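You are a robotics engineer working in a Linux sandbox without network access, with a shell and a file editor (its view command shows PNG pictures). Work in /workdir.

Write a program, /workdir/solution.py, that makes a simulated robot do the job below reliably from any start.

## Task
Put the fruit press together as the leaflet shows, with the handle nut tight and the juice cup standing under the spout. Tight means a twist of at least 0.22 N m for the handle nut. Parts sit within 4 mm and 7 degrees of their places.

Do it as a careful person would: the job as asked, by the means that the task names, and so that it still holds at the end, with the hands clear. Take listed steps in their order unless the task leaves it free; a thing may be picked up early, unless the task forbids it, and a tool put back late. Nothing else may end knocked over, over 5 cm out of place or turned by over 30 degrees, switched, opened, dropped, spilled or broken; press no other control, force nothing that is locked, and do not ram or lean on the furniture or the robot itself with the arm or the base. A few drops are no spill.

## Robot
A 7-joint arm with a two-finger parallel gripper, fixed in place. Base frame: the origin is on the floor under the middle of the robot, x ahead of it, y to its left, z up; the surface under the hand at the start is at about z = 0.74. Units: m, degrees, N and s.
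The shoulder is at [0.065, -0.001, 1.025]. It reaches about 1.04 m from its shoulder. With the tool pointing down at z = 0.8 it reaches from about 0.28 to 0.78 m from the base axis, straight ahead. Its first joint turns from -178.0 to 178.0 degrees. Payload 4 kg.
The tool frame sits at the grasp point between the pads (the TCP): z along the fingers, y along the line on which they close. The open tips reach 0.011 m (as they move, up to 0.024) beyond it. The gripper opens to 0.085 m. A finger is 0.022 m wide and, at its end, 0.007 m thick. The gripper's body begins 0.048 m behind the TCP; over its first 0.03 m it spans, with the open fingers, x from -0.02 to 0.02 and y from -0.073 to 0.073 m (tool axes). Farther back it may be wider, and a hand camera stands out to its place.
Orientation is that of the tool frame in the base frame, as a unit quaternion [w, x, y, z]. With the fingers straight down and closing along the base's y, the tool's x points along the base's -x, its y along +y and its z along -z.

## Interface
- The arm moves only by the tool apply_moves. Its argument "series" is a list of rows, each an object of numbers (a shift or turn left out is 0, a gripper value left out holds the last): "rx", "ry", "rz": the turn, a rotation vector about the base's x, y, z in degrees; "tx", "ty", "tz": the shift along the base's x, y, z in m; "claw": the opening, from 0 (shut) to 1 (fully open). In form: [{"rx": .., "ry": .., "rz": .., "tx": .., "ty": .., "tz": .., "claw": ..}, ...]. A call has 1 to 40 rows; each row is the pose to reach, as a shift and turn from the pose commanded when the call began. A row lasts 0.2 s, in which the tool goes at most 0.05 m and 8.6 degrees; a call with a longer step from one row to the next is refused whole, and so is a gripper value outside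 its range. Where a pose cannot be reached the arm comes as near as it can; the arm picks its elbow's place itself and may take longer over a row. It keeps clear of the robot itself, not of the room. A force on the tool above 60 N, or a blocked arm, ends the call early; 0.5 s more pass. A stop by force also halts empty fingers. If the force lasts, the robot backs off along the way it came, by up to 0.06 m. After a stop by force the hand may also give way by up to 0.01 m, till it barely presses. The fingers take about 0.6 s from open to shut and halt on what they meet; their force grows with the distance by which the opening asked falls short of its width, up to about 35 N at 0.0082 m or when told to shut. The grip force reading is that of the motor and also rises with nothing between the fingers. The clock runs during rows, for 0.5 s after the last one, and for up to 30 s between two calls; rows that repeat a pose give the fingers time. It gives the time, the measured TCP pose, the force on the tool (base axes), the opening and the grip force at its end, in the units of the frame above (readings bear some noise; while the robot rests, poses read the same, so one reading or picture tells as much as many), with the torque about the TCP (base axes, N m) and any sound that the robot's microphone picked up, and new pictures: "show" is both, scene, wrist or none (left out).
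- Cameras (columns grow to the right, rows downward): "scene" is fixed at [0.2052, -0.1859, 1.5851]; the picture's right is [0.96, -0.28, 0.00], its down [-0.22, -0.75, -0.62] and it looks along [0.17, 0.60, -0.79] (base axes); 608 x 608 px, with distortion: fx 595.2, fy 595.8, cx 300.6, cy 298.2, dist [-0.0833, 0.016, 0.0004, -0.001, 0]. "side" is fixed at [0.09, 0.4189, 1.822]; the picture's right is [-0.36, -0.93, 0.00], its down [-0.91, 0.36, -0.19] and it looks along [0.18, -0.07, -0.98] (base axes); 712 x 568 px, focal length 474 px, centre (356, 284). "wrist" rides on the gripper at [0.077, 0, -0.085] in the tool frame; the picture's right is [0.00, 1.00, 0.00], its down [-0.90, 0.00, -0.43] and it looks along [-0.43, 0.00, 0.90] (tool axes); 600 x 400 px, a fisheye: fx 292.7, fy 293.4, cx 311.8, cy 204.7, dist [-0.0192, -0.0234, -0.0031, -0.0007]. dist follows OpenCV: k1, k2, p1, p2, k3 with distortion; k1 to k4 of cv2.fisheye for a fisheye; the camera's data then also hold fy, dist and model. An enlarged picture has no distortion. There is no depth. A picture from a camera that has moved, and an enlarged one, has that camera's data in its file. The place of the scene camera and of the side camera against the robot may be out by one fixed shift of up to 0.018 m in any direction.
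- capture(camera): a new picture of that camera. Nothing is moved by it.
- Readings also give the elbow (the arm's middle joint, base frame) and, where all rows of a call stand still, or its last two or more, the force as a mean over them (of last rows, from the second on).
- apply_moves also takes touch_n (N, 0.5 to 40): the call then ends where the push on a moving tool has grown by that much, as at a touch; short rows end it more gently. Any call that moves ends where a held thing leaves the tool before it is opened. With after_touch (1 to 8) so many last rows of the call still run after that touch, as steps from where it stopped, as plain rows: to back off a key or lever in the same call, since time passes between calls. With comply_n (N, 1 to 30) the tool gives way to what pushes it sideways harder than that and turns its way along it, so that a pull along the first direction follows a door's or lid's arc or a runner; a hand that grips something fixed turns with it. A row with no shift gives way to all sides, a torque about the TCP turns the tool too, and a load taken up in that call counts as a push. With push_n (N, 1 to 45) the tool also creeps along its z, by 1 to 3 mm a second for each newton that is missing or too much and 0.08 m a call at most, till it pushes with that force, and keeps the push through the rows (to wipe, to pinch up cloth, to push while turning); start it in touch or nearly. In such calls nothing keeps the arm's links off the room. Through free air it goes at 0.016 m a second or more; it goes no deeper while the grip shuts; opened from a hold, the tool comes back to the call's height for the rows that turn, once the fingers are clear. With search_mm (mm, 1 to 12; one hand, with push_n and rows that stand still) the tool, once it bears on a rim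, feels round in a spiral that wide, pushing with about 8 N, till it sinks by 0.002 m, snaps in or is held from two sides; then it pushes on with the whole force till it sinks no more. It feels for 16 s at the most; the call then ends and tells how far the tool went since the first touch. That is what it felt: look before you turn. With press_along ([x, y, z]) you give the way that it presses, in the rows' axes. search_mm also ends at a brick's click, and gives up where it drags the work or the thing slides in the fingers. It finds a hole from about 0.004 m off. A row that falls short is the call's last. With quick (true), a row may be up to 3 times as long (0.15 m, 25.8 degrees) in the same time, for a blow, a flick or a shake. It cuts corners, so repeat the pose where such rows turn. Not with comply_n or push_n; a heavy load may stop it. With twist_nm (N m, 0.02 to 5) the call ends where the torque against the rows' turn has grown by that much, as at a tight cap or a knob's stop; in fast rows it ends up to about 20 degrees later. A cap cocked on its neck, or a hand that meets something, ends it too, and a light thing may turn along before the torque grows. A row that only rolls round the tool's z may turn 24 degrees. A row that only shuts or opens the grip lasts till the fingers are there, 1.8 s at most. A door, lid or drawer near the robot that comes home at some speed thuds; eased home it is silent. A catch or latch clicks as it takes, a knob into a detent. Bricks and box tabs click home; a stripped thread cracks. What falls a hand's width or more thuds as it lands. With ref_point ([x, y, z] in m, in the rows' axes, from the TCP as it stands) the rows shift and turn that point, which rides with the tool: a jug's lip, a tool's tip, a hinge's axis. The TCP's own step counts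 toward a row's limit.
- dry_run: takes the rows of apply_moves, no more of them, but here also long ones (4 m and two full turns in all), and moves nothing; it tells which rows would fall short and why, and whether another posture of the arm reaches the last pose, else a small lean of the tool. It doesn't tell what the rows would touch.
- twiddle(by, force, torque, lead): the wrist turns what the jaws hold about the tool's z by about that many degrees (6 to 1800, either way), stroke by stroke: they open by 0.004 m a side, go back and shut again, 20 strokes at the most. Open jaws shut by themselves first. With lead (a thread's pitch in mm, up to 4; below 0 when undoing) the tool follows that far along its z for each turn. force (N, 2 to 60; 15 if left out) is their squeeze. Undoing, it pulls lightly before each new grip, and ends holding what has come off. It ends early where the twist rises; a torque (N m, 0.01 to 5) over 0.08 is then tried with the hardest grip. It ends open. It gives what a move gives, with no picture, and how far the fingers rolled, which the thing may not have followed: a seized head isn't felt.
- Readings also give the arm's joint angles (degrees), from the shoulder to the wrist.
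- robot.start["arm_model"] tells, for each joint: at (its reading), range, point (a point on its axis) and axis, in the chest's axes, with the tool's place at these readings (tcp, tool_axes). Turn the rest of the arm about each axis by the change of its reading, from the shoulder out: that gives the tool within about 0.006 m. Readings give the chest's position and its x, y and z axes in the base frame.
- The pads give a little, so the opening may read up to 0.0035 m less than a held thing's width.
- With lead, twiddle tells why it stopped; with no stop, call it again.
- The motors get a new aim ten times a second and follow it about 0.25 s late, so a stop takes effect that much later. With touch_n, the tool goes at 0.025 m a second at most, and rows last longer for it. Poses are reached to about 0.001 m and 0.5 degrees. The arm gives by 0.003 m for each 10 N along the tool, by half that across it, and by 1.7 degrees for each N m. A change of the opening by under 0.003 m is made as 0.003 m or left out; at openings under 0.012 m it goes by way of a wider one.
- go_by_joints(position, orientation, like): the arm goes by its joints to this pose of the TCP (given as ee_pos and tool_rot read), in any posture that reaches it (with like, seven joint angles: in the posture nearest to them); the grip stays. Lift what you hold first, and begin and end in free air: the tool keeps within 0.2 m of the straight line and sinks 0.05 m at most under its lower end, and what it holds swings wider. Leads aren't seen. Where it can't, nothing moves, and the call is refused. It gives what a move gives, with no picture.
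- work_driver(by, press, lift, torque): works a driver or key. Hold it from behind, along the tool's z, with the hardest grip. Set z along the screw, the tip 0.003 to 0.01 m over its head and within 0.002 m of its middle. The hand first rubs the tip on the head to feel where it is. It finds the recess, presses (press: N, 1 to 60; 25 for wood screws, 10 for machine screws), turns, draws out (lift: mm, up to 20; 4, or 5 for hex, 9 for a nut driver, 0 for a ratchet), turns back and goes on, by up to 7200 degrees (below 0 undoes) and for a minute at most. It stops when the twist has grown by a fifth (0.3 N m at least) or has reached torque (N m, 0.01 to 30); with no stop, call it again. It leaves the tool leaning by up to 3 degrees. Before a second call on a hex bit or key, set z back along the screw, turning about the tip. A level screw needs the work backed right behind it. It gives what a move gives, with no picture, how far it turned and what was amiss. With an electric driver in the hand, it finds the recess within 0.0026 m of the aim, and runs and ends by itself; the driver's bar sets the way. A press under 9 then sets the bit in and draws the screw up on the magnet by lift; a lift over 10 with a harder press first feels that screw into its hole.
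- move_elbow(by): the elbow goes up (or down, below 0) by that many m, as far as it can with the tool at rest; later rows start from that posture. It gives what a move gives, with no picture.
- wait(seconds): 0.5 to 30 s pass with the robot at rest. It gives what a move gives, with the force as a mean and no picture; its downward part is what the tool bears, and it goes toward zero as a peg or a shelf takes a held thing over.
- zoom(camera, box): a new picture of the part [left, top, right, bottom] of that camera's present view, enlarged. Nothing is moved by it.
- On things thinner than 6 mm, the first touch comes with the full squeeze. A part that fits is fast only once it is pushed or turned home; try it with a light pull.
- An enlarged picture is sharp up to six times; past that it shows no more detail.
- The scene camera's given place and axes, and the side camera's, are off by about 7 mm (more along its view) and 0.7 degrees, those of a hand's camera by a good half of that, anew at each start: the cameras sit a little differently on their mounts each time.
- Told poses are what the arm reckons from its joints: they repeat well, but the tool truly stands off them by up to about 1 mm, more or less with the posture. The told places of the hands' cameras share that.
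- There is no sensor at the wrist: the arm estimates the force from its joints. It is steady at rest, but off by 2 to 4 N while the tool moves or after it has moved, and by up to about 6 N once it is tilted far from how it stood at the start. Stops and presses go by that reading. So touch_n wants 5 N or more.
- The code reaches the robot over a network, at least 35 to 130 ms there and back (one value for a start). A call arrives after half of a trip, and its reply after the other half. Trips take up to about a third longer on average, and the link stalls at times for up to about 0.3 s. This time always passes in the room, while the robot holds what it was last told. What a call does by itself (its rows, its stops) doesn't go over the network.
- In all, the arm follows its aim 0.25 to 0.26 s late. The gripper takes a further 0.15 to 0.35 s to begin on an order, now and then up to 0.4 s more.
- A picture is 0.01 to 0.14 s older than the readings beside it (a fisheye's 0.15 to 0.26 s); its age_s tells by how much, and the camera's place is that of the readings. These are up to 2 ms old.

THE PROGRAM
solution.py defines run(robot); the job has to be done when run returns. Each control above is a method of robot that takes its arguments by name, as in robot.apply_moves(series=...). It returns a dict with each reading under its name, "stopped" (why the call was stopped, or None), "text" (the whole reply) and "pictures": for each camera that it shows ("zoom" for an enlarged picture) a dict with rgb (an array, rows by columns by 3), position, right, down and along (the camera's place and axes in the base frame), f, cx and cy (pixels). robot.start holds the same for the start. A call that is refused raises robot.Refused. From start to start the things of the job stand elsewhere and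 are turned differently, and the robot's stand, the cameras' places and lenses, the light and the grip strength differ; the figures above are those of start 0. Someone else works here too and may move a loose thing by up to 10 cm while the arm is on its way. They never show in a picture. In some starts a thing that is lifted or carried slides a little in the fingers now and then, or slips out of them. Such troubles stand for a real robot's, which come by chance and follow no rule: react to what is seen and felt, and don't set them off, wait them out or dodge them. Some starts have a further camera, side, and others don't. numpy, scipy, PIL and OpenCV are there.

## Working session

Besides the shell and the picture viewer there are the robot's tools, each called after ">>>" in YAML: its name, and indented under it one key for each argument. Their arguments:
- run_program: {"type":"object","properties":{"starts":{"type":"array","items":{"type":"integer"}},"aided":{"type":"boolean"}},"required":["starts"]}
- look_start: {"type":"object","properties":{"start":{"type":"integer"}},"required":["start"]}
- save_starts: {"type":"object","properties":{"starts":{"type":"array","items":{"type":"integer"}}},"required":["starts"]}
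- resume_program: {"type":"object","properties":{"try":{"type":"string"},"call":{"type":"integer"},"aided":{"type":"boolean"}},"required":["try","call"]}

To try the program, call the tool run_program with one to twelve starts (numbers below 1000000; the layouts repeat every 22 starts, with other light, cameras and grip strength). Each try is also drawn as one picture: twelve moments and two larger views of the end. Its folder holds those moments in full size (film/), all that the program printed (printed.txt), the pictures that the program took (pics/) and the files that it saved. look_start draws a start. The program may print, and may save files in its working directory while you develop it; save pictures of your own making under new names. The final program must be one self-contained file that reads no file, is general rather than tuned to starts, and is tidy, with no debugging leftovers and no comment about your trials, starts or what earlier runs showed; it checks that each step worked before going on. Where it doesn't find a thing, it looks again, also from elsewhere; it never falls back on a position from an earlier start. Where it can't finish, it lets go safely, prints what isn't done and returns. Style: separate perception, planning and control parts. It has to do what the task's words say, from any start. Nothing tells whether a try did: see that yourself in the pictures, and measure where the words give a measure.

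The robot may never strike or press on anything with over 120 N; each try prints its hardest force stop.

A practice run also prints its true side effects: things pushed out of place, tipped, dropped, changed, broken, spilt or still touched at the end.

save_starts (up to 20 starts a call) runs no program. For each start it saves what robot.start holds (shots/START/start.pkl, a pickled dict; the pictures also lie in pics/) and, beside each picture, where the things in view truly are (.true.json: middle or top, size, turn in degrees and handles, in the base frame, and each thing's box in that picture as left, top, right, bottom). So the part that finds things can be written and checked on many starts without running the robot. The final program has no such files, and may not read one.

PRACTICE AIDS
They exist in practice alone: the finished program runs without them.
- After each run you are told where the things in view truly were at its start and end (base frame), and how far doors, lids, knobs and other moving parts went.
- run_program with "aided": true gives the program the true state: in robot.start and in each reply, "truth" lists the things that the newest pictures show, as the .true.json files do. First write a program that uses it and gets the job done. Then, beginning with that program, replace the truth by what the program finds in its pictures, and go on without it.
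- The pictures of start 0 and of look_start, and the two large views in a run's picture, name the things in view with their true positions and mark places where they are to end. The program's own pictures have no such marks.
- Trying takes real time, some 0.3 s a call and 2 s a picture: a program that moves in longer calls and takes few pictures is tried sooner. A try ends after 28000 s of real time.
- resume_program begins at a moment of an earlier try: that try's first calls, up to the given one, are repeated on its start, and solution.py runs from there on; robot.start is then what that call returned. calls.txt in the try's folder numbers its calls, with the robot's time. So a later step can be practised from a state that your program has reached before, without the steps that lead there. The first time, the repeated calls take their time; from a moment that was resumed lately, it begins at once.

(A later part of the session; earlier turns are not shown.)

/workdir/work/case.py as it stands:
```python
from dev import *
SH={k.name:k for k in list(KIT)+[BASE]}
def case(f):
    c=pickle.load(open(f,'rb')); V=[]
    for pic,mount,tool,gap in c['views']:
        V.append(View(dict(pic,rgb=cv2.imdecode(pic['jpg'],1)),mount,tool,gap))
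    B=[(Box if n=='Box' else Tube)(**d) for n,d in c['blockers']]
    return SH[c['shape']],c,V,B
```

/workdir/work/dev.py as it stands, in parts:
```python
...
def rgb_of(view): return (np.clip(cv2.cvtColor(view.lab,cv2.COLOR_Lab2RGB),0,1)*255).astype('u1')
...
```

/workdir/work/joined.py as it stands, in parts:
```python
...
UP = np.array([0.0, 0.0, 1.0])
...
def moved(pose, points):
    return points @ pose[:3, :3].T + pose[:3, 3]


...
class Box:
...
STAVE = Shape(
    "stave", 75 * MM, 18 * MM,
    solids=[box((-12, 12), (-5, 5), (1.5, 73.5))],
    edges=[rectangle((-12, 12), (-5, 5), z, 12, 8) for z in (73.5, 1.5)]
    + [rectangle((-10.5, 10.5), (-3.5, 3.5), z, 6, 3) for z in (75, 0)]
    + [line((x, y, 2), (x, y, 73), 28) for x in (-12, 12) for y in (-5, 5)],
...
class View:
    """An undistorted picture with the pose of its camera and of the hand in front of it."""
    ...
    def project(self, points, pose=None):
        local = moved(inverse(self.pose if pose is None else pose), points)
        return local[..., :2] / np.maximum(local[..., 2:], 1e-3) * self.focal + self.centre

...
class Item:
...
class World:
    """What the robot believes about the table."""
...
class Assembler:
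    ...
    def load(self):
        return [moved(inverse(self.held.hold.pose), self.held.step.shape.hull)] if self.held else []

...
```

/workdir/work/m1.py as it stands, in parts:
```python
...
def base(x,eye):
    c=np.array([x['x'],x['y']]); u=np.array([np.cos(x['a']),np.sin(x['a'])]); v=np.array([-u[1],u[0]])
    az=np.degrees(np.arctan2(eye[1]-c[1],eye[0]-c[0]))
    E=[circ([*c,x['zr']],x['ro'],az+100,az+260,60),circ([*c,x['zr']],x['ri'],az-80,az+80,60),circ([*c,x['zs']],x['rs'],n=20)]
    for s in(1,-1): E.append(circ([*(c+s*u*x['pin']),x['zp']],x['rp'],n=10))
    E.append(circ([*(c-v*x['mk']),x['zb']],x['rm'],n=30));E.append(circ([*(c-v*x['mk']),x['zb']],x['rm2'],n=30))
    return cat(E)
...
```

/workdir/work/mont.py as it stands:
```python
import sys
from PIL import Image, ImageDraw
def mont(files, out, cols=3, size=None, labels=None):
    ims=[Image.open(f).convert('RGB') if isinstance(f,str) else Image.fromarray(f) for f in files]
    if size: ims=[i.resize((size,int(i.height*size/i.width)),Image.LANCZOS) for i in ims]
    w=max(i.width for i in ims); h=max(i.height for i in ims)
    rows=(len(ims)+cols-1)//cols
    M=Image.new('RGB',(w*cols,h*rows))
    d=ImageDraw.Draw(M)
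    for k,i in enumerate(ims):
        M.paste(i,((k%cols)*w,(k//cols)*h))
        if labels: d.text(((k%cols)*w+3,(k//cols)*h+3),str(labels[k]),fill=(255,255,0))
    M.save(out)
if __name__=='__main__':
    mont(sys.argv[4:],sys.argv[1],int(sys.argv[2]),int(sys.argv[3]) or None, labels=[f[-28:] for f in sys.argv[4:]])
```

```bash
cd /workdir; awk '/c651\] RESULT/,/c669\]/' runs/025_start62/log.txt | cut -c1-260 | head -24; grep -E "^c(65[2-9]|66[0-9]) " runs/025_start62/track.txt | cut -c1-170; echo; awk '/c373\] RESULT/,/c412\]/' runs/025_start63/log.txt | cut -c1-200 | head -40;  grep -E "^c(40[6-9]|41[0-2]) " runs/025_start63/track.txt | cut -c1-170
```

```text
[1593|c651] RESULT stave OK picks 3 time 179
[1593|c651] STEP 9 stave
[1603|c654]   v235 rerefit stave [401.7 241.6 788.6] y-142.6 t90.0 s0.59/0.59 n161 d[5.3, -5.5, 5.0] r[0.0, -0.0, 1.5]
[1603|c654]   v235 rerefit stave [404.3 241.2 787.7] y138.3 t68.8 s0.65/0.65 n152 d[8.1, -8.7, 9.2] r[12.7, 9.0, 1.2]
[1610|c656]   ! apply_moves {} contact_force: [2.1, -0.5, -3.9] | finger_gap: 0.024 | joint angles: [-9.5, 31.4, -10.9, 83.5, -24.1, 81.4, 121.6] | the forearm leant on something, up to 75 N | hardest press of base, trunk or arm so far: 74 N | stops so far: 1 
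[1612|c656]   X move the arm stopped in row 3: the arm was blocked (forearm on something outside); the commanded pose is now the measured one
[1616|c658]   v236 rerefit stave [450.0 190.9 796.9] y-140.3 t90.0 s0.61/0.61 n167 d[-2.6, 4.4, 8.3] r[-0.1, 0.1, -0.0]
[1616|c658]   v236 rerefit stave [450.0 190.9 796.9] y-137.5 t90.0 s0.67/0.67 n164 d[-2.6, 4.4, 8.3] r[-0.6, 0.7, -0.0]
[1620|c660]   v237 rerefit stave [449.4 191.8 797.1] y-117.2 t90.0 s0.31/0.31 n94 d[-1.2, 0.2, 0.2] r[-0.1, 0.0, 0.7]
[1620|c660]   v237 rerefit stave [449.9 191.1 794.7] y125.8 t88.3 s0.31/0.31 n92 d[-0.7, -0.4, -0.0] r[1.5, 0.9, 0.7]
[1623|c661]   X approach the stave isn't where it was seen
[1623|c661]   > search
[1628|c663]    fallen stave 13s []
[1642|c665]   v238 fallen stave 15s ['[543.3 144.3 765.8] y-31.7 t93.3 q0.59', '[536.8 137.5 766.8] y-43.6 t94.3 q0.56', '[532.0 141.6 767.4] y140.0 t59.7 q0.53']
[1657|c667]   v239 reconfirm stave [545.0 142.9 759.4] y39.2 t90.0 s0.65/0.65 n115 d[1.5, -1.5, -4.3] r[0.0, -0.0, 0.1]
[1657|c667]   v239 reconfirm stave [545.6 143.2 761.4] y-20.5 t91.9 s0.67/0.67 n122 d[1.7, -1.7, -2.7] r[1.0, 0.9, 0.6]
[1657|c667]   confirm True [545.0 142.9 759.4] y39.2 t90.0 q0.56
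[1657|c668]   ! apply_moves {} contact_force: [-0.8, -1.1, -1.5] | finger_gap: 0.024 | joint angles: [16.6, 47.3, 17.4, 48.3, -18.7, 106.2, -18.3] | the forearm leant on something, up to 24 N | hardest press of base, trunk or arm so far: 74 N | stops so far: 2
[1665|c668]   X move the arm stopped in row 9: the arm was blocked (forearm on something outside); the commanded pose is now the measured one
[1665|c669]   ! apply_moves {} contact_force: [-1.5, -0.2, -2.5] | finger_gap: 0.024 | joint angles: [15.4, 48.4, 17.4, 46.2, -19.9, 107.8, -19.8] | the forearm leant on something, up to 51 N | hardest press of base, trunk or arm so far: 74 N | stops so far: 3
c652 move/g/travel n28 e[0.6, -0.4, -0.1] r[0.18, 0.02, 0.22]  F[-0.4, 0.7, -2.2] q[32, 27, 18, 83, -13, 78, -29]
c653 move/g/travel n29 e[0.3, 0.3, -0.5] r[0.05, -0.11, -0.05]  F[-0.8, 0.6, -2.7] q[24, 28, 23, 84, -25, 82, -44]
c655 move/g/travel n30 e[0.4, 0.0, 0.4] r[-0.08, -0.1, -0.09]  F[-0.7, -1.7, -3.6] q[-8, 30, -9, 85, -26, 77, 116]
c656 move/g/travel n1 e[-21.8, 4.2, 3.1] r[-4.38, -2.52, -17.63] STOP F[2.1, -0.5, -3.9] q[-10, 31, -11, 84, -24, 81, 122]
c657 move/g/travel n2 e[-0.5, -0.3, 0.3] r[-0.0, 0.12, 0.11]  F[-1.4, -1.0, -0.7] q[72, 34, -9, 87, 39, 91, 42]
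c659 move/g/approach n3 e[0.2, 0.2, 0.4] r[0.02, 0.04, 0.02]  F[-1.0, 0.5, -0.5] q[66, 46, -4, 103, 47, 66, 30]
c661 move/g/approach n4 e[-0.7, 0.3, -0.2] r[-0.02, 0.06, 0.12]  F[-2.5, -0.1, -0.6] q[72, 35, -9, 86, 39, 92, 42]
c662 move/g/travel n5 e[0.5, 0.0, -0.4] r[-0.04, -0.01, -0.01]  F[-0.2, 0.2, -1.7] q[42, -3, 3, 102, 6, 68, -4]
c664 move/g/travel n6 e[0.3, -0.5, -0.2] r[-0.19, 0.04, 0.17]  F[-2.0, 0.3, -2.3] q[38, 2, 6, 98, 9, 65, -5]
c666 move/g/travel n7 e[0.6, 0.0, -0.1] r[0.15, 0.08, 0.1]  F[-1.1, 0.9, -1.9] q[30, 27, 13, 81, -4, 74, 4]
c668 move/g/travel n1 e[-47.6, 60.1, 2.2] r[-6.92, -12.14, 26.31] STOP F[-0.8, -1.1, -1.5] q[17, 47, 17, 48, -19, 106, -18]
c669 move/g/travel n1 e[-43.5, 56.9, 3.5] r[-6.53, -11.29, 24.25] STOP F[-1.5, -0.2, -2.5] q[15, 48, 17, 46, -20, 108, -20]

[1082|c373] RESULT stave OK picks 2 time 123
[1082|c373] STEP 9 stave
[1082|c373]   > search
[1085|c375]    fallen stave 14s []
[1101|c377]    fallen stave 15s []
[1118|c379]    fallen stave 14s []
[1135|c381]    fallen stave 14s []
[1151|c383]    fallen stave 15s []
[1168|c385]    fallen stave 14s []
[1185|c387]   v116 fallen stave 15s ['[58.9 459.4 771.4] y-56.8 t92.0 q0.53', '[141.7 388.9 753.0] y139.5 t47.4 q0.53']
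[1202|c389]   v117 reconfirm stave [56.9 462.9 783.8] y131.0 t90.0 s0.25/0.25 n131 d[-2.2, 3.7, 13.7] r[0.0, 0.0, 0.1]
[1202|c389]   v117 reconfirm stave [57.1 464.7 767.9] y127.6 t87.8 s0.43/0.43 n102 d[-1.6, 5.1, 1.9] r[17.3, 12.5, -0.2]
[1202|c389]   confirm False [57.1 464.7 767.9] y127.6 t87.8 q0.25
[1206|c391]   v118 reconfirm stave [152.6 361.2 769.4] y48.4 t90.0 s0.14/0.14 n131 d[12.8, -12.9, -9.0] r[0.0, -0.0, -9.9]
[1206|c391]   v118 reconfirm stave [139.5 392.3 746.5] y130.2 t41.4 s0.44/0.44 n154 d[-4.7, -8.4, -1.2] r[12.4, -2.3, 0.6]
[1206|c391]   confirm False [139.5 392.3 746.5] y130.2 t41.4 q0.29
[1211|c393]    fallen stave 18s []
[1232|c395]    fallen stave 17s []
[1232|c395]   > unfold
[1253|c398]   v119 fallen stave 16s ['[-274.2 1018.5 791.6] y-38.8 t83.7 q0.52']
[1272|c400]    fallen stave 22s []
[1296|c402]    fallen stave 21s []
[1321|c404]    fallen stave 21s []
[1344|c406]    fallen stave 10s []
[1358|c408]   v120 fallen stave 8s ['[452.3 199.4 753.1] y119.2 t67.3 q0.69', '[451.4 202.1 763.2] y119.5 t68.1 q0.69', '[439.8 201.0 754.1] y158.0 t92.3 q0.65', '[447.0 206.4 790.6] y170.3 t100.0 q0.
[1369|c410]   v121 reconfirm stave [451.4 196.9 783.7] y113.4 t90.0 s0.54/0.54 n140 d[1.4, -0.3, 16.1] r[-0.0, -0.0, -1.3]
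[1369|c410]   v121 reconfirm stave [457.1 200.2 755.7] y125.5 t59.1 s0.84/0.84 n158 d[-1.0, 2.8, 12.1] r[3.0, -7.7, 3.5]
[1369|c410]   confirm True [457.1 200.2 755.7] y125.5 t59.1 q0.77
[1369|c411]   ! apply_moves {} contact_force: [-2.5, 1.3, -0.6] | finger_gap: 0.0384 | joint angles: [18.2, 50.2, 5.7, 39.3, -17.4, 106.6, 22.6] | the forearm leant on something, up to 89 N | hardest 
[1375|c411]   X move the arm stopped in row 10: the arm was blocked; the commanded pose is now the measured one
[1375|c412]   ! apply_moves {} contact_force: [-3.3, -0.7, 1.1] | finger_gap: 0.0384 | joint angles: [17.4, 52.4, 5.7, 35.1, -17.4, 109.4, 22.4] | the forearm leant on something, up to 25 N | hardest 
c407 move/g/travel n36 e[-0.2, -0.1, 0.1] r[0.08, -0.16, 0.03]  F[-3.2, 1.6, -0.4] q[38, 14, -9, 88, 24, 59, -15]
c409 move/g/travel n37 e[0.3, -0.0, 0.6] r[0.0, -0.07, 0.2]  F[-0.6, 1.3, 1.1] q[24, -5, 0, 129, -4, 29, 4]
c411 move/g/travel n1 e[-26.0, 25.5, 8.7] r[0.77, -2.3, 1.25] STOP F[-2.5, 1.3, -0.6] q[18, 50, 6, 39, -17, 107, 23]
c412 move/g/travel n1 e[-18.2, 20.3, 7.6] r[0.51, -1.55, 1.35] STOP F[-3.3, -0.7, 1.1] q[17, 52, 6, 35, -17, 109, 22]
```

View /workdir/runs/025_start63/film.png

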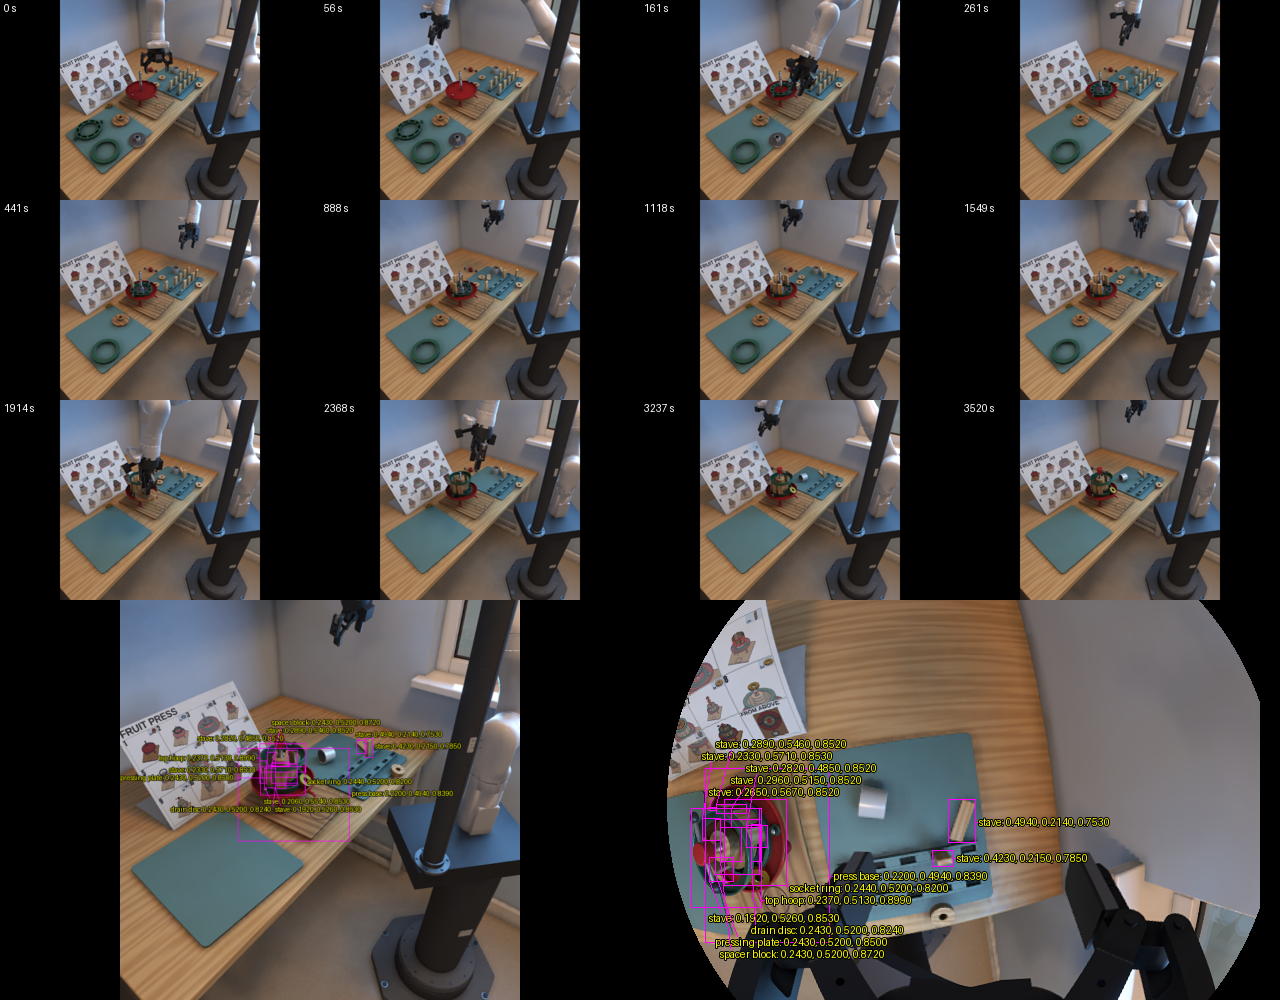

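```bash
cd /workdir; for s in 62 63; do echo == $s; awk '/DROP stave/{on=1} /DROP top/{on=0} on' runs/025_start$s/log.txt | grep -E "DROP|fallen|  confirm|plan |RESULT|X app|X grip|X place|held up" | awk '/RESULT stave FAIL/{exit} {print}' | sed -E "s/', '\[.*//; s/\['//; s/^\[[0-9]*\|/[/; s/ tw 0.0.*//; s/ gap 0.0//; s/ +/ /g" | cut -c1-90 | awk '/fallen stave [0-9]+s \[\]/{e++; next} {if(e)printf "(%d empty) ",e; e=0; if($0~/DROP/)printf "\n"; printf "%s; ", $0}' | cut -c1-700; echo; done
```

```text
== 62

[c114] DROP stave at [0.282, 0.52, 1.01]; [c116] v031 fallen stave 18s [258.4 510.0 838.6] y-98.8 t76.8 q0.65; [c118] confirm True [256.4 509.4 836.5] y-99.5 t90.0 q0.63; [c122] plan L10+ w24 dep19 d0 c1.4; [c136] RESULT stave OK picks 2 time 78; [c140] plan L0+ w10 dep7 d0 c1.7; 
[c145] DROP stave at [0.373, 0.275, 1.055]; [c147] v042 fallen stave 15s [447.8 191.6 785.5] y-46.3 t98.9 q0.66; [c149] confirm False [451.8 188.6 774.0] y-94.4 t93.1 q0.34; [c151] confirm False [387.7 258.8 744.3] y138.7 t0.0 q0.29; [c153] confirm False [467.0 170.7 749.6] y132.7 t1.7 q0.21; [c155] confirm False [388.5 259.0 745.6] y134.6 t0.1 q0.46; [c157] confirm False [388.5 258.9 748.5] y136.7 t0.1 q0.40; [c159] confirm False [388.4 259.1 747.3] y136.9 t0.1 q0.38; [c161] confirm False [465.7 171.7 749.4] y132.3 t2.8 q0.28; [c163] confirm False [382.7 266.1 760.9] y133.7 t15.5 q0.38; [c165] v051 fallen stave 14s [371.1 277.3 750.2] y131.9 t19.5 q0.71; [c167] confirm True [371.3 277.3 753
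[c202] DROP stave at [0.326, 0.228, 1.055]; [c204] v066 fallen stave 17s [322.9 234.5 751.1] y-46.6 t28.2 q0.85; [c206] confirm True [322.9 234.0 755.2] y-47.2 t28.0 q0.79; [c210] plan L0+ w10 dep7 d0 c1.5; [c225] RESULT stave OK picks 2 time 78; [c229] plan L0+ w10 dep7 d0 c1.6; 
[c234] DROP stave at [0.41, 0.234, 1.056]; [c236] v077 fallen stave 17s [447.1 192.5 766.0] y-52.9 t92.7 q0.73; [c238] confirm False [448.2 192.3 759.5] y41.2 t90.0 q0.51; [c240] confirm False [449.2 190.9 773.9] y42.6 t90.0 q0.29; [c242] confirm False [446.3 192.9 774.5] y0.4 t90.0 q0.14; [c244] confirm False [489.2 150.3 773.5] y130.7 t49.2 q0.28; [c246] confirm False [493.4 143.8 773.5] y133.7 t56.3 q0.28; [c248] v083 fallen stave 16s [443.7 192.6 788.3] y-67.9 t100.3 q0.77; [c250] confirm False [445.4 190.9 788.3] y-61.7 t106.1 q0.29; [c252] confirm False [446.8 191.7 756.9] y-25.6 t90.0 q0.27; [c254] confirm False [444.9 187.2 770.6] y118.8 t90.0 q0.25; [c256] confirm False [447.9 190.9
[c530] DROP stave at [0.432, 0.235, 1.057]; [c532] v195 fallen stave 16s [407.0 234.3 750.4] y132.1 t2.3 q0.68; [c534] confirm True [409.6 234.4 748.9] y132.7 t0.0 q0.74; [c538] plan L0- w10 dep7 d0 c1.5; [c552] RESULT stave OK picks 2 time 78; [c556] plan L0- w10 dep7 d0 c1.4; 
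[c561] DROP stave at [0.401, 0.148, 0.948]; (3 empty) [c570] v206 fallen stave 17s [543.1 143.4 764.8] y-101.7 t95.5 q0.65; [c572] confirm False [543.7 144.8 761.2] y143.8 t89.9 q0.33; [c574] confirm False [544.9 143.8 759.9] y145.1 t90.0 q0.37; (1 empty) [c580] plan L0- w10 dep7 d0 c1.4; [c594] RESULT stave OK picks 2 time 157; [c598] plan L0- w10 dep7 d0 c1.4; 
[c604] DROP stave at [0.412, 0.248, 1.055]; [c606] v218 fallen stave 16s [350.0 228.2 757.1] y94.1 t85.1 q0.62; [c608] confirm False [349.7 226.1 741.1] y94.3 t73.9 q0.44; [c610] confirm False [351.3 226.3 762.5] y99.2 t90.0 q0.25; [c612] confirm False [350.0 227.1 756.0] y99.3 t90.0 q0.41; [c614] confirm False [348.9 227.7 754.1] y93.1 t87.2 q0.23; [c616] confirm True [352.0 228.7 756.7] y99.2 t72.1 q0.69; [c619] X approach the stave isn't where it was seen; [c621] v225 fallen stave 9s [173.1 492.5 847.0] y131.0 t82.5 q0.57; [c623] confirm False [170.2 493.8 844.8] y128.0 t90.0 q0.30; [c625] confirm False [171.6 493.0 834.6] y127.9 t83.3 q0.45; (4 empty) [c637] plan L55+ w24 dep9 d0 c11.1; 

== 63

[c101] DROP stave at [0.283, 0.432, 1.046]; (2 empty) [c107] v025 fallen stave 18s [288.5 254.6 763.5] y133.1 t2.6 q0.77; [c109] confirm False [296.7 247.0 751.0] y134.7 t0.0 q0.91; [c111] confirm False [258.5 286.7 750.8] y134.7 t0.2 q0.73; [c113] v028 fallen stave 12s [456.4 557.8 762.7] y-134.1 t87.1 q0.53; [c115] confirm False [455.2 561.0 755.6] y-135.1 t90.0 q0.16; [c117] confirm False [456.6 562.0 750.0] y-136.7 t82.9 q0.20; (1 empty) [c123] plan L10+ w24 dep19 d0 c1.4; [c137] RESULT stave OK picks 2 time 162; [c141] plan L0+ w10 dep7 d0 c1.8; 
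[c146] DROP stave at [0.342, 0.294, 1.031]; [c148] v040 fallen stave 15s [403.1 233.5 761.6] y134.9 t25.3 q0.79; [c150] confirm False [381.8 254.5 748.9] y134.7 t0.2 q0.84; [c152] confirm True [344.8 292.1 752.8] y-46.1 t0.0 q0.66; [c156] plan L0+ w10 dep7 d0 c1.8; [c170] RESULT stave OK picks 2 time 76; [c174] plan L0- w10 dep7 d0 c1.8; 
[c180] DROP stave at [0.319, 0.384, 1.058]; [c182] v052 fallen stave 20s [495.2 307.4 753.5] y-101.9 t91.8 q0.69; [c184] confirm True [494.5 308.6 755.0] y-101.8 t90.0 q0.79; [c188] plan L10+ w10 dep7 d0 c1.7; [c203] RESULT stave OK picks 2 time 83; [c207] plan L0+ w10 dep7 d0 c1.7; 
[c213] DROP stave at [0.328, 0.314, 1.058]; [c215] v063 fallen stave 17s [466.1 168.9 781.7] y134.5 t56.7 q0.88; [c217] confirm False [468.6 167.0 808.7] y-70.7 t90.0 q0.40; [c219] confirm False [420.7 215.5 748.9] y134.6 t0.3 q0.87; [c221] v066 fallen stave 16s [340.4 235.2 755.2] y127.1 t0.5 q0.80; [c223] confirm True [340.3 233.4 750.1] y127.9 t0.1 q0.88; [c227] plan L0+ w10 dep7 d0 c1.6; [c241] RESULT stave OK picks 2 time 101; [c245] plan L10+ w10 dep7 d0 c1.5; 
[c250] DROP stave at [0.42, 0.218, 1.058]; (2 empty) [c256] v077 fallen stave 16s [456.8 558.8 758.8] y-133.0 t82.2 q0.51']; [c258] confirm False [454.5 560.4 757.7] y-134.1 t87.3 q0.22; [c260] v079 fallen stave 15s [432.0 331.1 768.0] y-15.4 t50.8 q0.62; [c262] confirm False [432.2 337.7 772.6] y-1.7 t49.7 q0.14; [c264] confirm False [422.1 328.8 758.9] y168.4 t90.0 q0.12; (1 empty) [c270] plan L10+ w10 dep7 d0 c1.5; [c284] RESULT stave OK picks 2 time 159; [c288] plan L10+ w10 dep7 d0 c1.4; 
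[c294] DROP stave at [0.436, 0.242, 1.06]; (3 empty) [c305] v091 fallen stave 10s [429.7 330.8 755.3] y-15.7 t54.1 q0.63; [c307] confirm False [421.4 330.7 753.8] y-164.7 t90.0 q0.62; [c309] confirm False [421.8 335.8 807.1] y-81.3 t90.0 q0.10; [c311] confirm False [475.8 320.8 713.3] y-15.7 t0.0 q0.20; [c313] confirm False [419.9 323.6 759.4] y78.2 t90.0 q0.58; (1 empty) [c319] plan L10+ w10 dep7 d0 c1.4; [c333] RESULT stave OK picks 2 time 138; [c337] plan L90+ w24 dep9 d0 c2.8 PARK; 
[c343] DROP stave at [0.309, 0.492, 0.991]; (2 empty) [c349] v105 fallen stave 13s [274.9 560.5 829.9] y155.4 t5.6 q0.75']; [c351] confirm False [264.4 567.2 817.4] y155.5 t0.0 q0.82; [c353] v107 fallen stave 12s [302.3 360.7 747.0] y136.8 t0.2 q0.81']; [c355] confirm True [301.4 361.2 750.2] y137.1 t0.1 q0.86; [c359] plan L0+ w10 dep7 d0 c1.5; [c373] RESULT stave OK picks 2 time 123; (6 empty) [c387] v116 fallen stave 15s [58.9 459.4 771.4] y-56.8 t92.0 q0.53; [c389] confirm False [57.1 464.7 767.9] y127.6 t87.8 q0.25; [c391] confirm False [139.5 392.3 746.5] y130.2 t41.4 q0.29; (2 empty) [c398] v119 fallen stave 16s [-274.2 1018.5 791.6] y-38.8 t83.7 q0.52']; (4 empty) [c408] v120 fallen s
```

```bash
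cd /workdir/work; grep -A22 "c69\] DROP" ../runs/025_start63/log.txt | grep place; cat > t19.py <<'E'
from case import *
import re,os
def fcase(run,n):
    c=pickle.load(open(f'../runs/{run}/cases/fallen{n:03d}.pkl','rb')); pic,mount,tool,gap=c['view']
    v=View(dict(pic,rgb=cv2.imdecode(pic['jpg'],1)),mount,tool,gap)
    W=World(c['base']); W.table=c['table']; W.base.pose=c['base']
    for key in ('mounted','loose'): setattr(W,key,[Item(SH[n],p,q) for n,p,q in c[key]])
    S0=pickle.load(open(f'../runs/{run}/state0.pkl','rb')); W.fixtures=[Box(*b) for b in S0['fixtures']]; W.mats=[Box(*b) for b in S0['mats']]
    return SH[c['shape']],v,W
def firsts(run):
    n=0; out=[]; pend=None
    for l in open(f'../runs/{run}/log.txt'):
        if 'DROP' in l: pend=l
        if ' fallen ' in l:
            n+=1
            if pend: out.append((n,pend.split('DROP')[1].split(' at')[0].strip())); pend=None
    return out
if __name__=='__main__':
    fs=[]
    for run in ('025_start62','025_start63'):
        F=firsts(run); print(run,F)
        for n,name in F:
            if name=='stave':
                sh,v,W=fcase(run,n); im=rgb_of(v)
                for i in W.loose+W.mounted:
                    if i.shape is STAVE: cv2.circle(im,tuple(v.project(moved(i.pose,UP*.075)).astype(int).tolist()),5,(255,0,255),-1)
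                f=f'{run[-2:]}_{n}.jpg'; cv2.imwrite(f,im[:,:,::-1]); fs.append(f)
    os.system('python3 mont.py m.png 4 400 '+' '.join(fs)+'; rm '+' '.join(fs))
E
python3 t19.py
```

```text
[224|c86]   place L26+ w28 dep13 d0 c1.4 q [64, 20, -11, 102, 13, 33, -17]
025_start62 [(1, 'socket ring'), (3, 'drain disc'), (4, 'stave'), (5, 'stave'), (7, 'stave'), (8, 'stave'), (12, 'stave'), (13, 'stave'), (18, 'stave'), (26, 'top hoop'), (27, 'pressing plate'), (28, 'spacer block'), (29, 'spacer block'), (30, 'spacer block'), (32, 'washer'), (41, 'handle nut'), (42, 'juice cup')]
025_start63 [(1, 'socket ring'), (2, 'drain disc'), (3, 'stave'), (8, 'stave'), (9, 'stave'), (10, 'stave'), (12, 'stave'), (17, 'stave'), (22, 'stave'), (41, 'top hoop'), (51, 'pressing plate'), (53, 'spacer block'), (55, 'spacer block'), (116, 'washer'), (166, 'handle nut'), (167, 'juice cup')]
```

View /workdir/work/m.png

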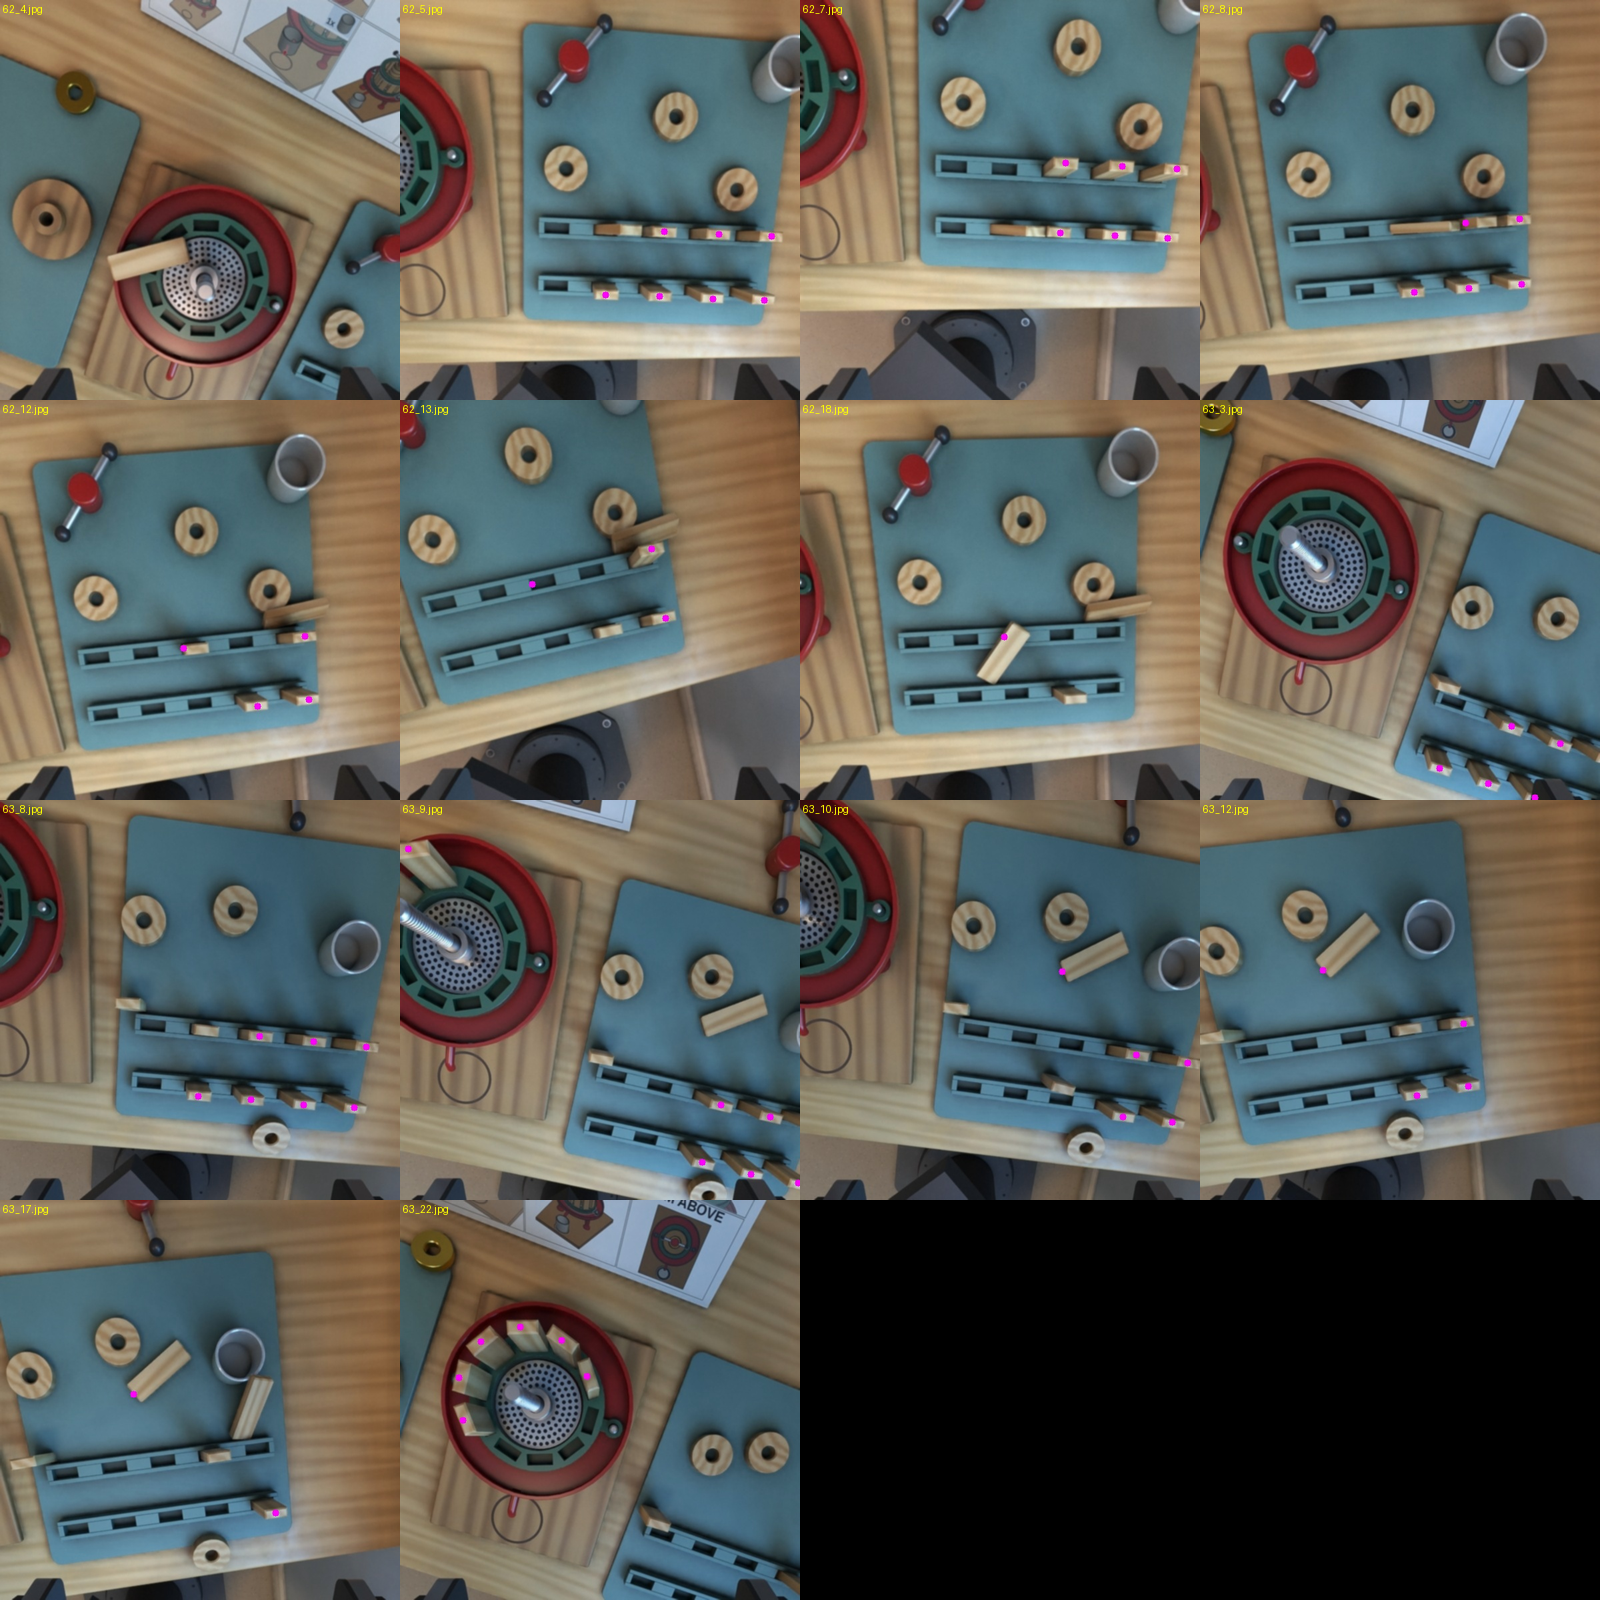

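```bash
cd /workdir; for d in runs/019_* runs/021_* runs/024_*; do echo -n "$(basename $d)[$(grep -c STEP $d/log.txt)]: "; grep -h "slipped" $d/printed.txt | sed 's/Trying again: the //; s/ slipped.*//' | tr '\n' ','; echo -n "  "; done; echo; for k in "c740\] RESULT" "c880\] DROP"; do grep -A400 "$k" runs/025_start63/log.txt | grep -E "fallen|  confirm|X " | head -9 | sed -E "s/', '\[.*//" | cut -c1-110; echo; done; grep -A60 "c911\] DROP" runs/025_start62/log.txt | grep -E "fallen|  confirm|X |plan" | head -20 | sed -E "s/', '\[.*//" | cut -c1-110; grep -A300 "c234\] DROP" runs/025_start62/log.txt | grep -E "confirm True|plan |lowered|held stave" | head -9 | cut -c1-140
cd work; cat > t20.py <<'E'
from t19 import *
fs=[]
for run,n in (('62',3),('62',26),('62',29),('62',32),('63',41),('63',55),('63',116),('63',167)):
    sh,v,W=fcase('025_start'+run,n); f=f'{run}_{n}.jpg'; cv2.imwrite(f,rgb_of(v)[:,:,::-1]); fs.append(f)
os.system('python3 mont.py m.png 4 360 '+' '.join(fs)+'; rm '+' '.join(fs))
E
python3 t20.py
```

```text
019_start23[20]:   019_start24[11]: socket ring,stave,  019_start25[11]: stave,  019_start27[7]:   019_start28[20]:   019_start29[7]:   019_start31[20]:   019_start33[20]: spacer block,  019_start34[20]:   019_start35[20]: stave,  019_start36[11]:   019_start39[20]:   021_start23[20]:   021_start24[20]: stave,stave,stave,  021_start25[20]: stave,pressing plate,spacer block,  021_start34[20]:   021_start35[20]:   021_start36[20]:   024_start48[20]:   024_start52[12]: drain disc,stave,  024_start59[20]: washer,  024_start60[20]:   
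[2137|c742]    fallen spacer block 3s []
[2143|c744]    fallen spacer block 3s []
[2149|c746]    fallen spacer block 3s []
[2155|c748]    fallen spacer block 3s []
[2161|c750]    fallen spacer block 3s []
[2167|c752]    fallen spacer block 2s []
[2172|c754]    fallen spacer block 4s []
[2179|c756]   v223 fallen spacer block 3s ['[163.9 433.9 808.4] y-0.7 t13.3 q0.50']
[2185|c758]   confirm False [167.2 436.5 815.4] y-0.0 t0.0 q0.12

[2568|c880]   X move the washer slipped out of the hand
[2572|c883]   v233 fallen washer 4s ['[171.5 442.0 853.8] y0.2 t17.9 q0.54
[2579|c885]   confirm False [170.8 441.3 856.7] y1.5 t0.0 q0.09
[2582|c887]   confirm False [181.5 448.5 886.9] y-151.0 t0.0 q0.13
[2586|c889]   v236 fallen washer 4s ['[180.3 448.9 888.9] y-150.6 t10.4 q0.50']
[2592|c891]   confirm False [181.4 447.5 889.0] y-151.1 t0.0 q0.15
[2596|c893]   v238 fallen washer 3s ['[239.6 514.9 913.5] y-120.0 t37.8 q0.50']
[2602|c895]   confirm False [244.4 516.7 898.1] y-119.9 t0.0 q0.37
[2606|c897]   v240 fallen washer 5s ['[238.5 524.2 909.5] y149.8 t21.8 q0.56']

[2286|c911]   X move the washer slipped out of the hand
[2291|c914]   v301 fallen washer 4s ['[197.5 404.2 887.3] y-0.3 t9.7 q0.51
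[2297|c916]   confirm False [195.9 405.6 887.3] y-0.0 t0.0 q0.25
[2300|c918]   confirm False [189.6 399.8 869.9] y27.9 t38.0 q0.13
[2303|c920]   confirm False [193.7 402.6 872.7] y4.2 t0.0 q0.15
[2307|c922]   v305 fallen washer 4s ['[197.6 404.8 887.9] y-179.5 t10.3 q0.52
[2314|c924]   confirm False [195.6 406.0 887.2] y-179.1 t0.0 q0.24
[2317|c926]   confirm False [193.6 403.3 871.5] y30.0 t0.0 q0.16
[2320|c928]   confirm False [192.3 401.6 877.3] y-0.4 t38.2 q0.21
[2324|c930]   v309 fallen washer 4s ['[208.8 434.7 824.0] y-150.0 t41.1 q0.70
[2330|c932]   confirm True [209.0 433.7 824.5] y-150.0 t40.5 q0.74
[2338|c934]   X approach the washer can't be taken as planned
[2352|c939]   v312 fallen washer 3s ['[201.4 430.1 822.5] y30.0 t39.0 q0.60
[2358|c941]   confirm False [204.7 431.6 823.4] y29.3 t0.0 q0.32
[2362|c943]   confirm False [180.4 391.2 869.7] y0.7 t0.0 q0.13
[2365|c945]   confirm False [205.8 427.9 821.1] y33.6 t34.1 q0.53
[2369|c947]   confirm False [181.1 392.1 870.4] y119.6 t0.0 q0.15
[2372|c949]   confirm False [182.5 395.8 893.0] y59.3 t0.0 q0.14
[2376|c951]   v318 fallen washer 4s ['[197.7 405.0 888.3] y-61.2 t10.0 q0.51
[2382|c953]   confirm False [198.5 405.9 889.5] y-61.5 t0.0 q0.21
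[674|c264]   confirm True [442.3 197.5 806.0] y-47.7 t126.7 q0.78
[684|c268]   plan L0- w10 dep7 d0 c1.5 tw 0.0 q [13, 25, -26, 118, 16, 41, -98]
[696|c273]   v094 held stave [208.6 497.2 964.0] y-133.0 t0.6 s0.93/0.93 n80 d[0.4, 0.5, 1.0] r[0.2, -0.0, -0.1]
[700|c276]   v096 held stave [222.3 512.8 839.2] y-133.1 t0.6 s0.86/0.86 n59 d[0.0, 0.5, -0.2] r[0.2, -0.3, -0.1]
[704|c278]   lowered False h 22.5 F[0.3, -0.4, -0.4]
[708|c281]   v098 held stave [206.9 493.8 966.0] y-133.0 t3.2 s0.92/0.92 n74 d[0.1, 0.4, -0.8] r[-0.8, -2.9, -0.2]
[712|c284]   v100 held stave [222.1 512.2 839.4] y-133.3 t0.5 s0.80/0.80 n58 d[0.2, 0.4, -0.5] r[-0.9, -0.1, -0.2]
[716|c286]   lowered False h 22.5 F[-0.4, -0.2, 0.3]
[720|c289]   v102 held stave [203.2 486.7 966.9] y-133.2 t3.2 s0.90/0.90 n73 d[0.3, 0.4, -1.2] r[-1.2, -2.9, -0.2]
```

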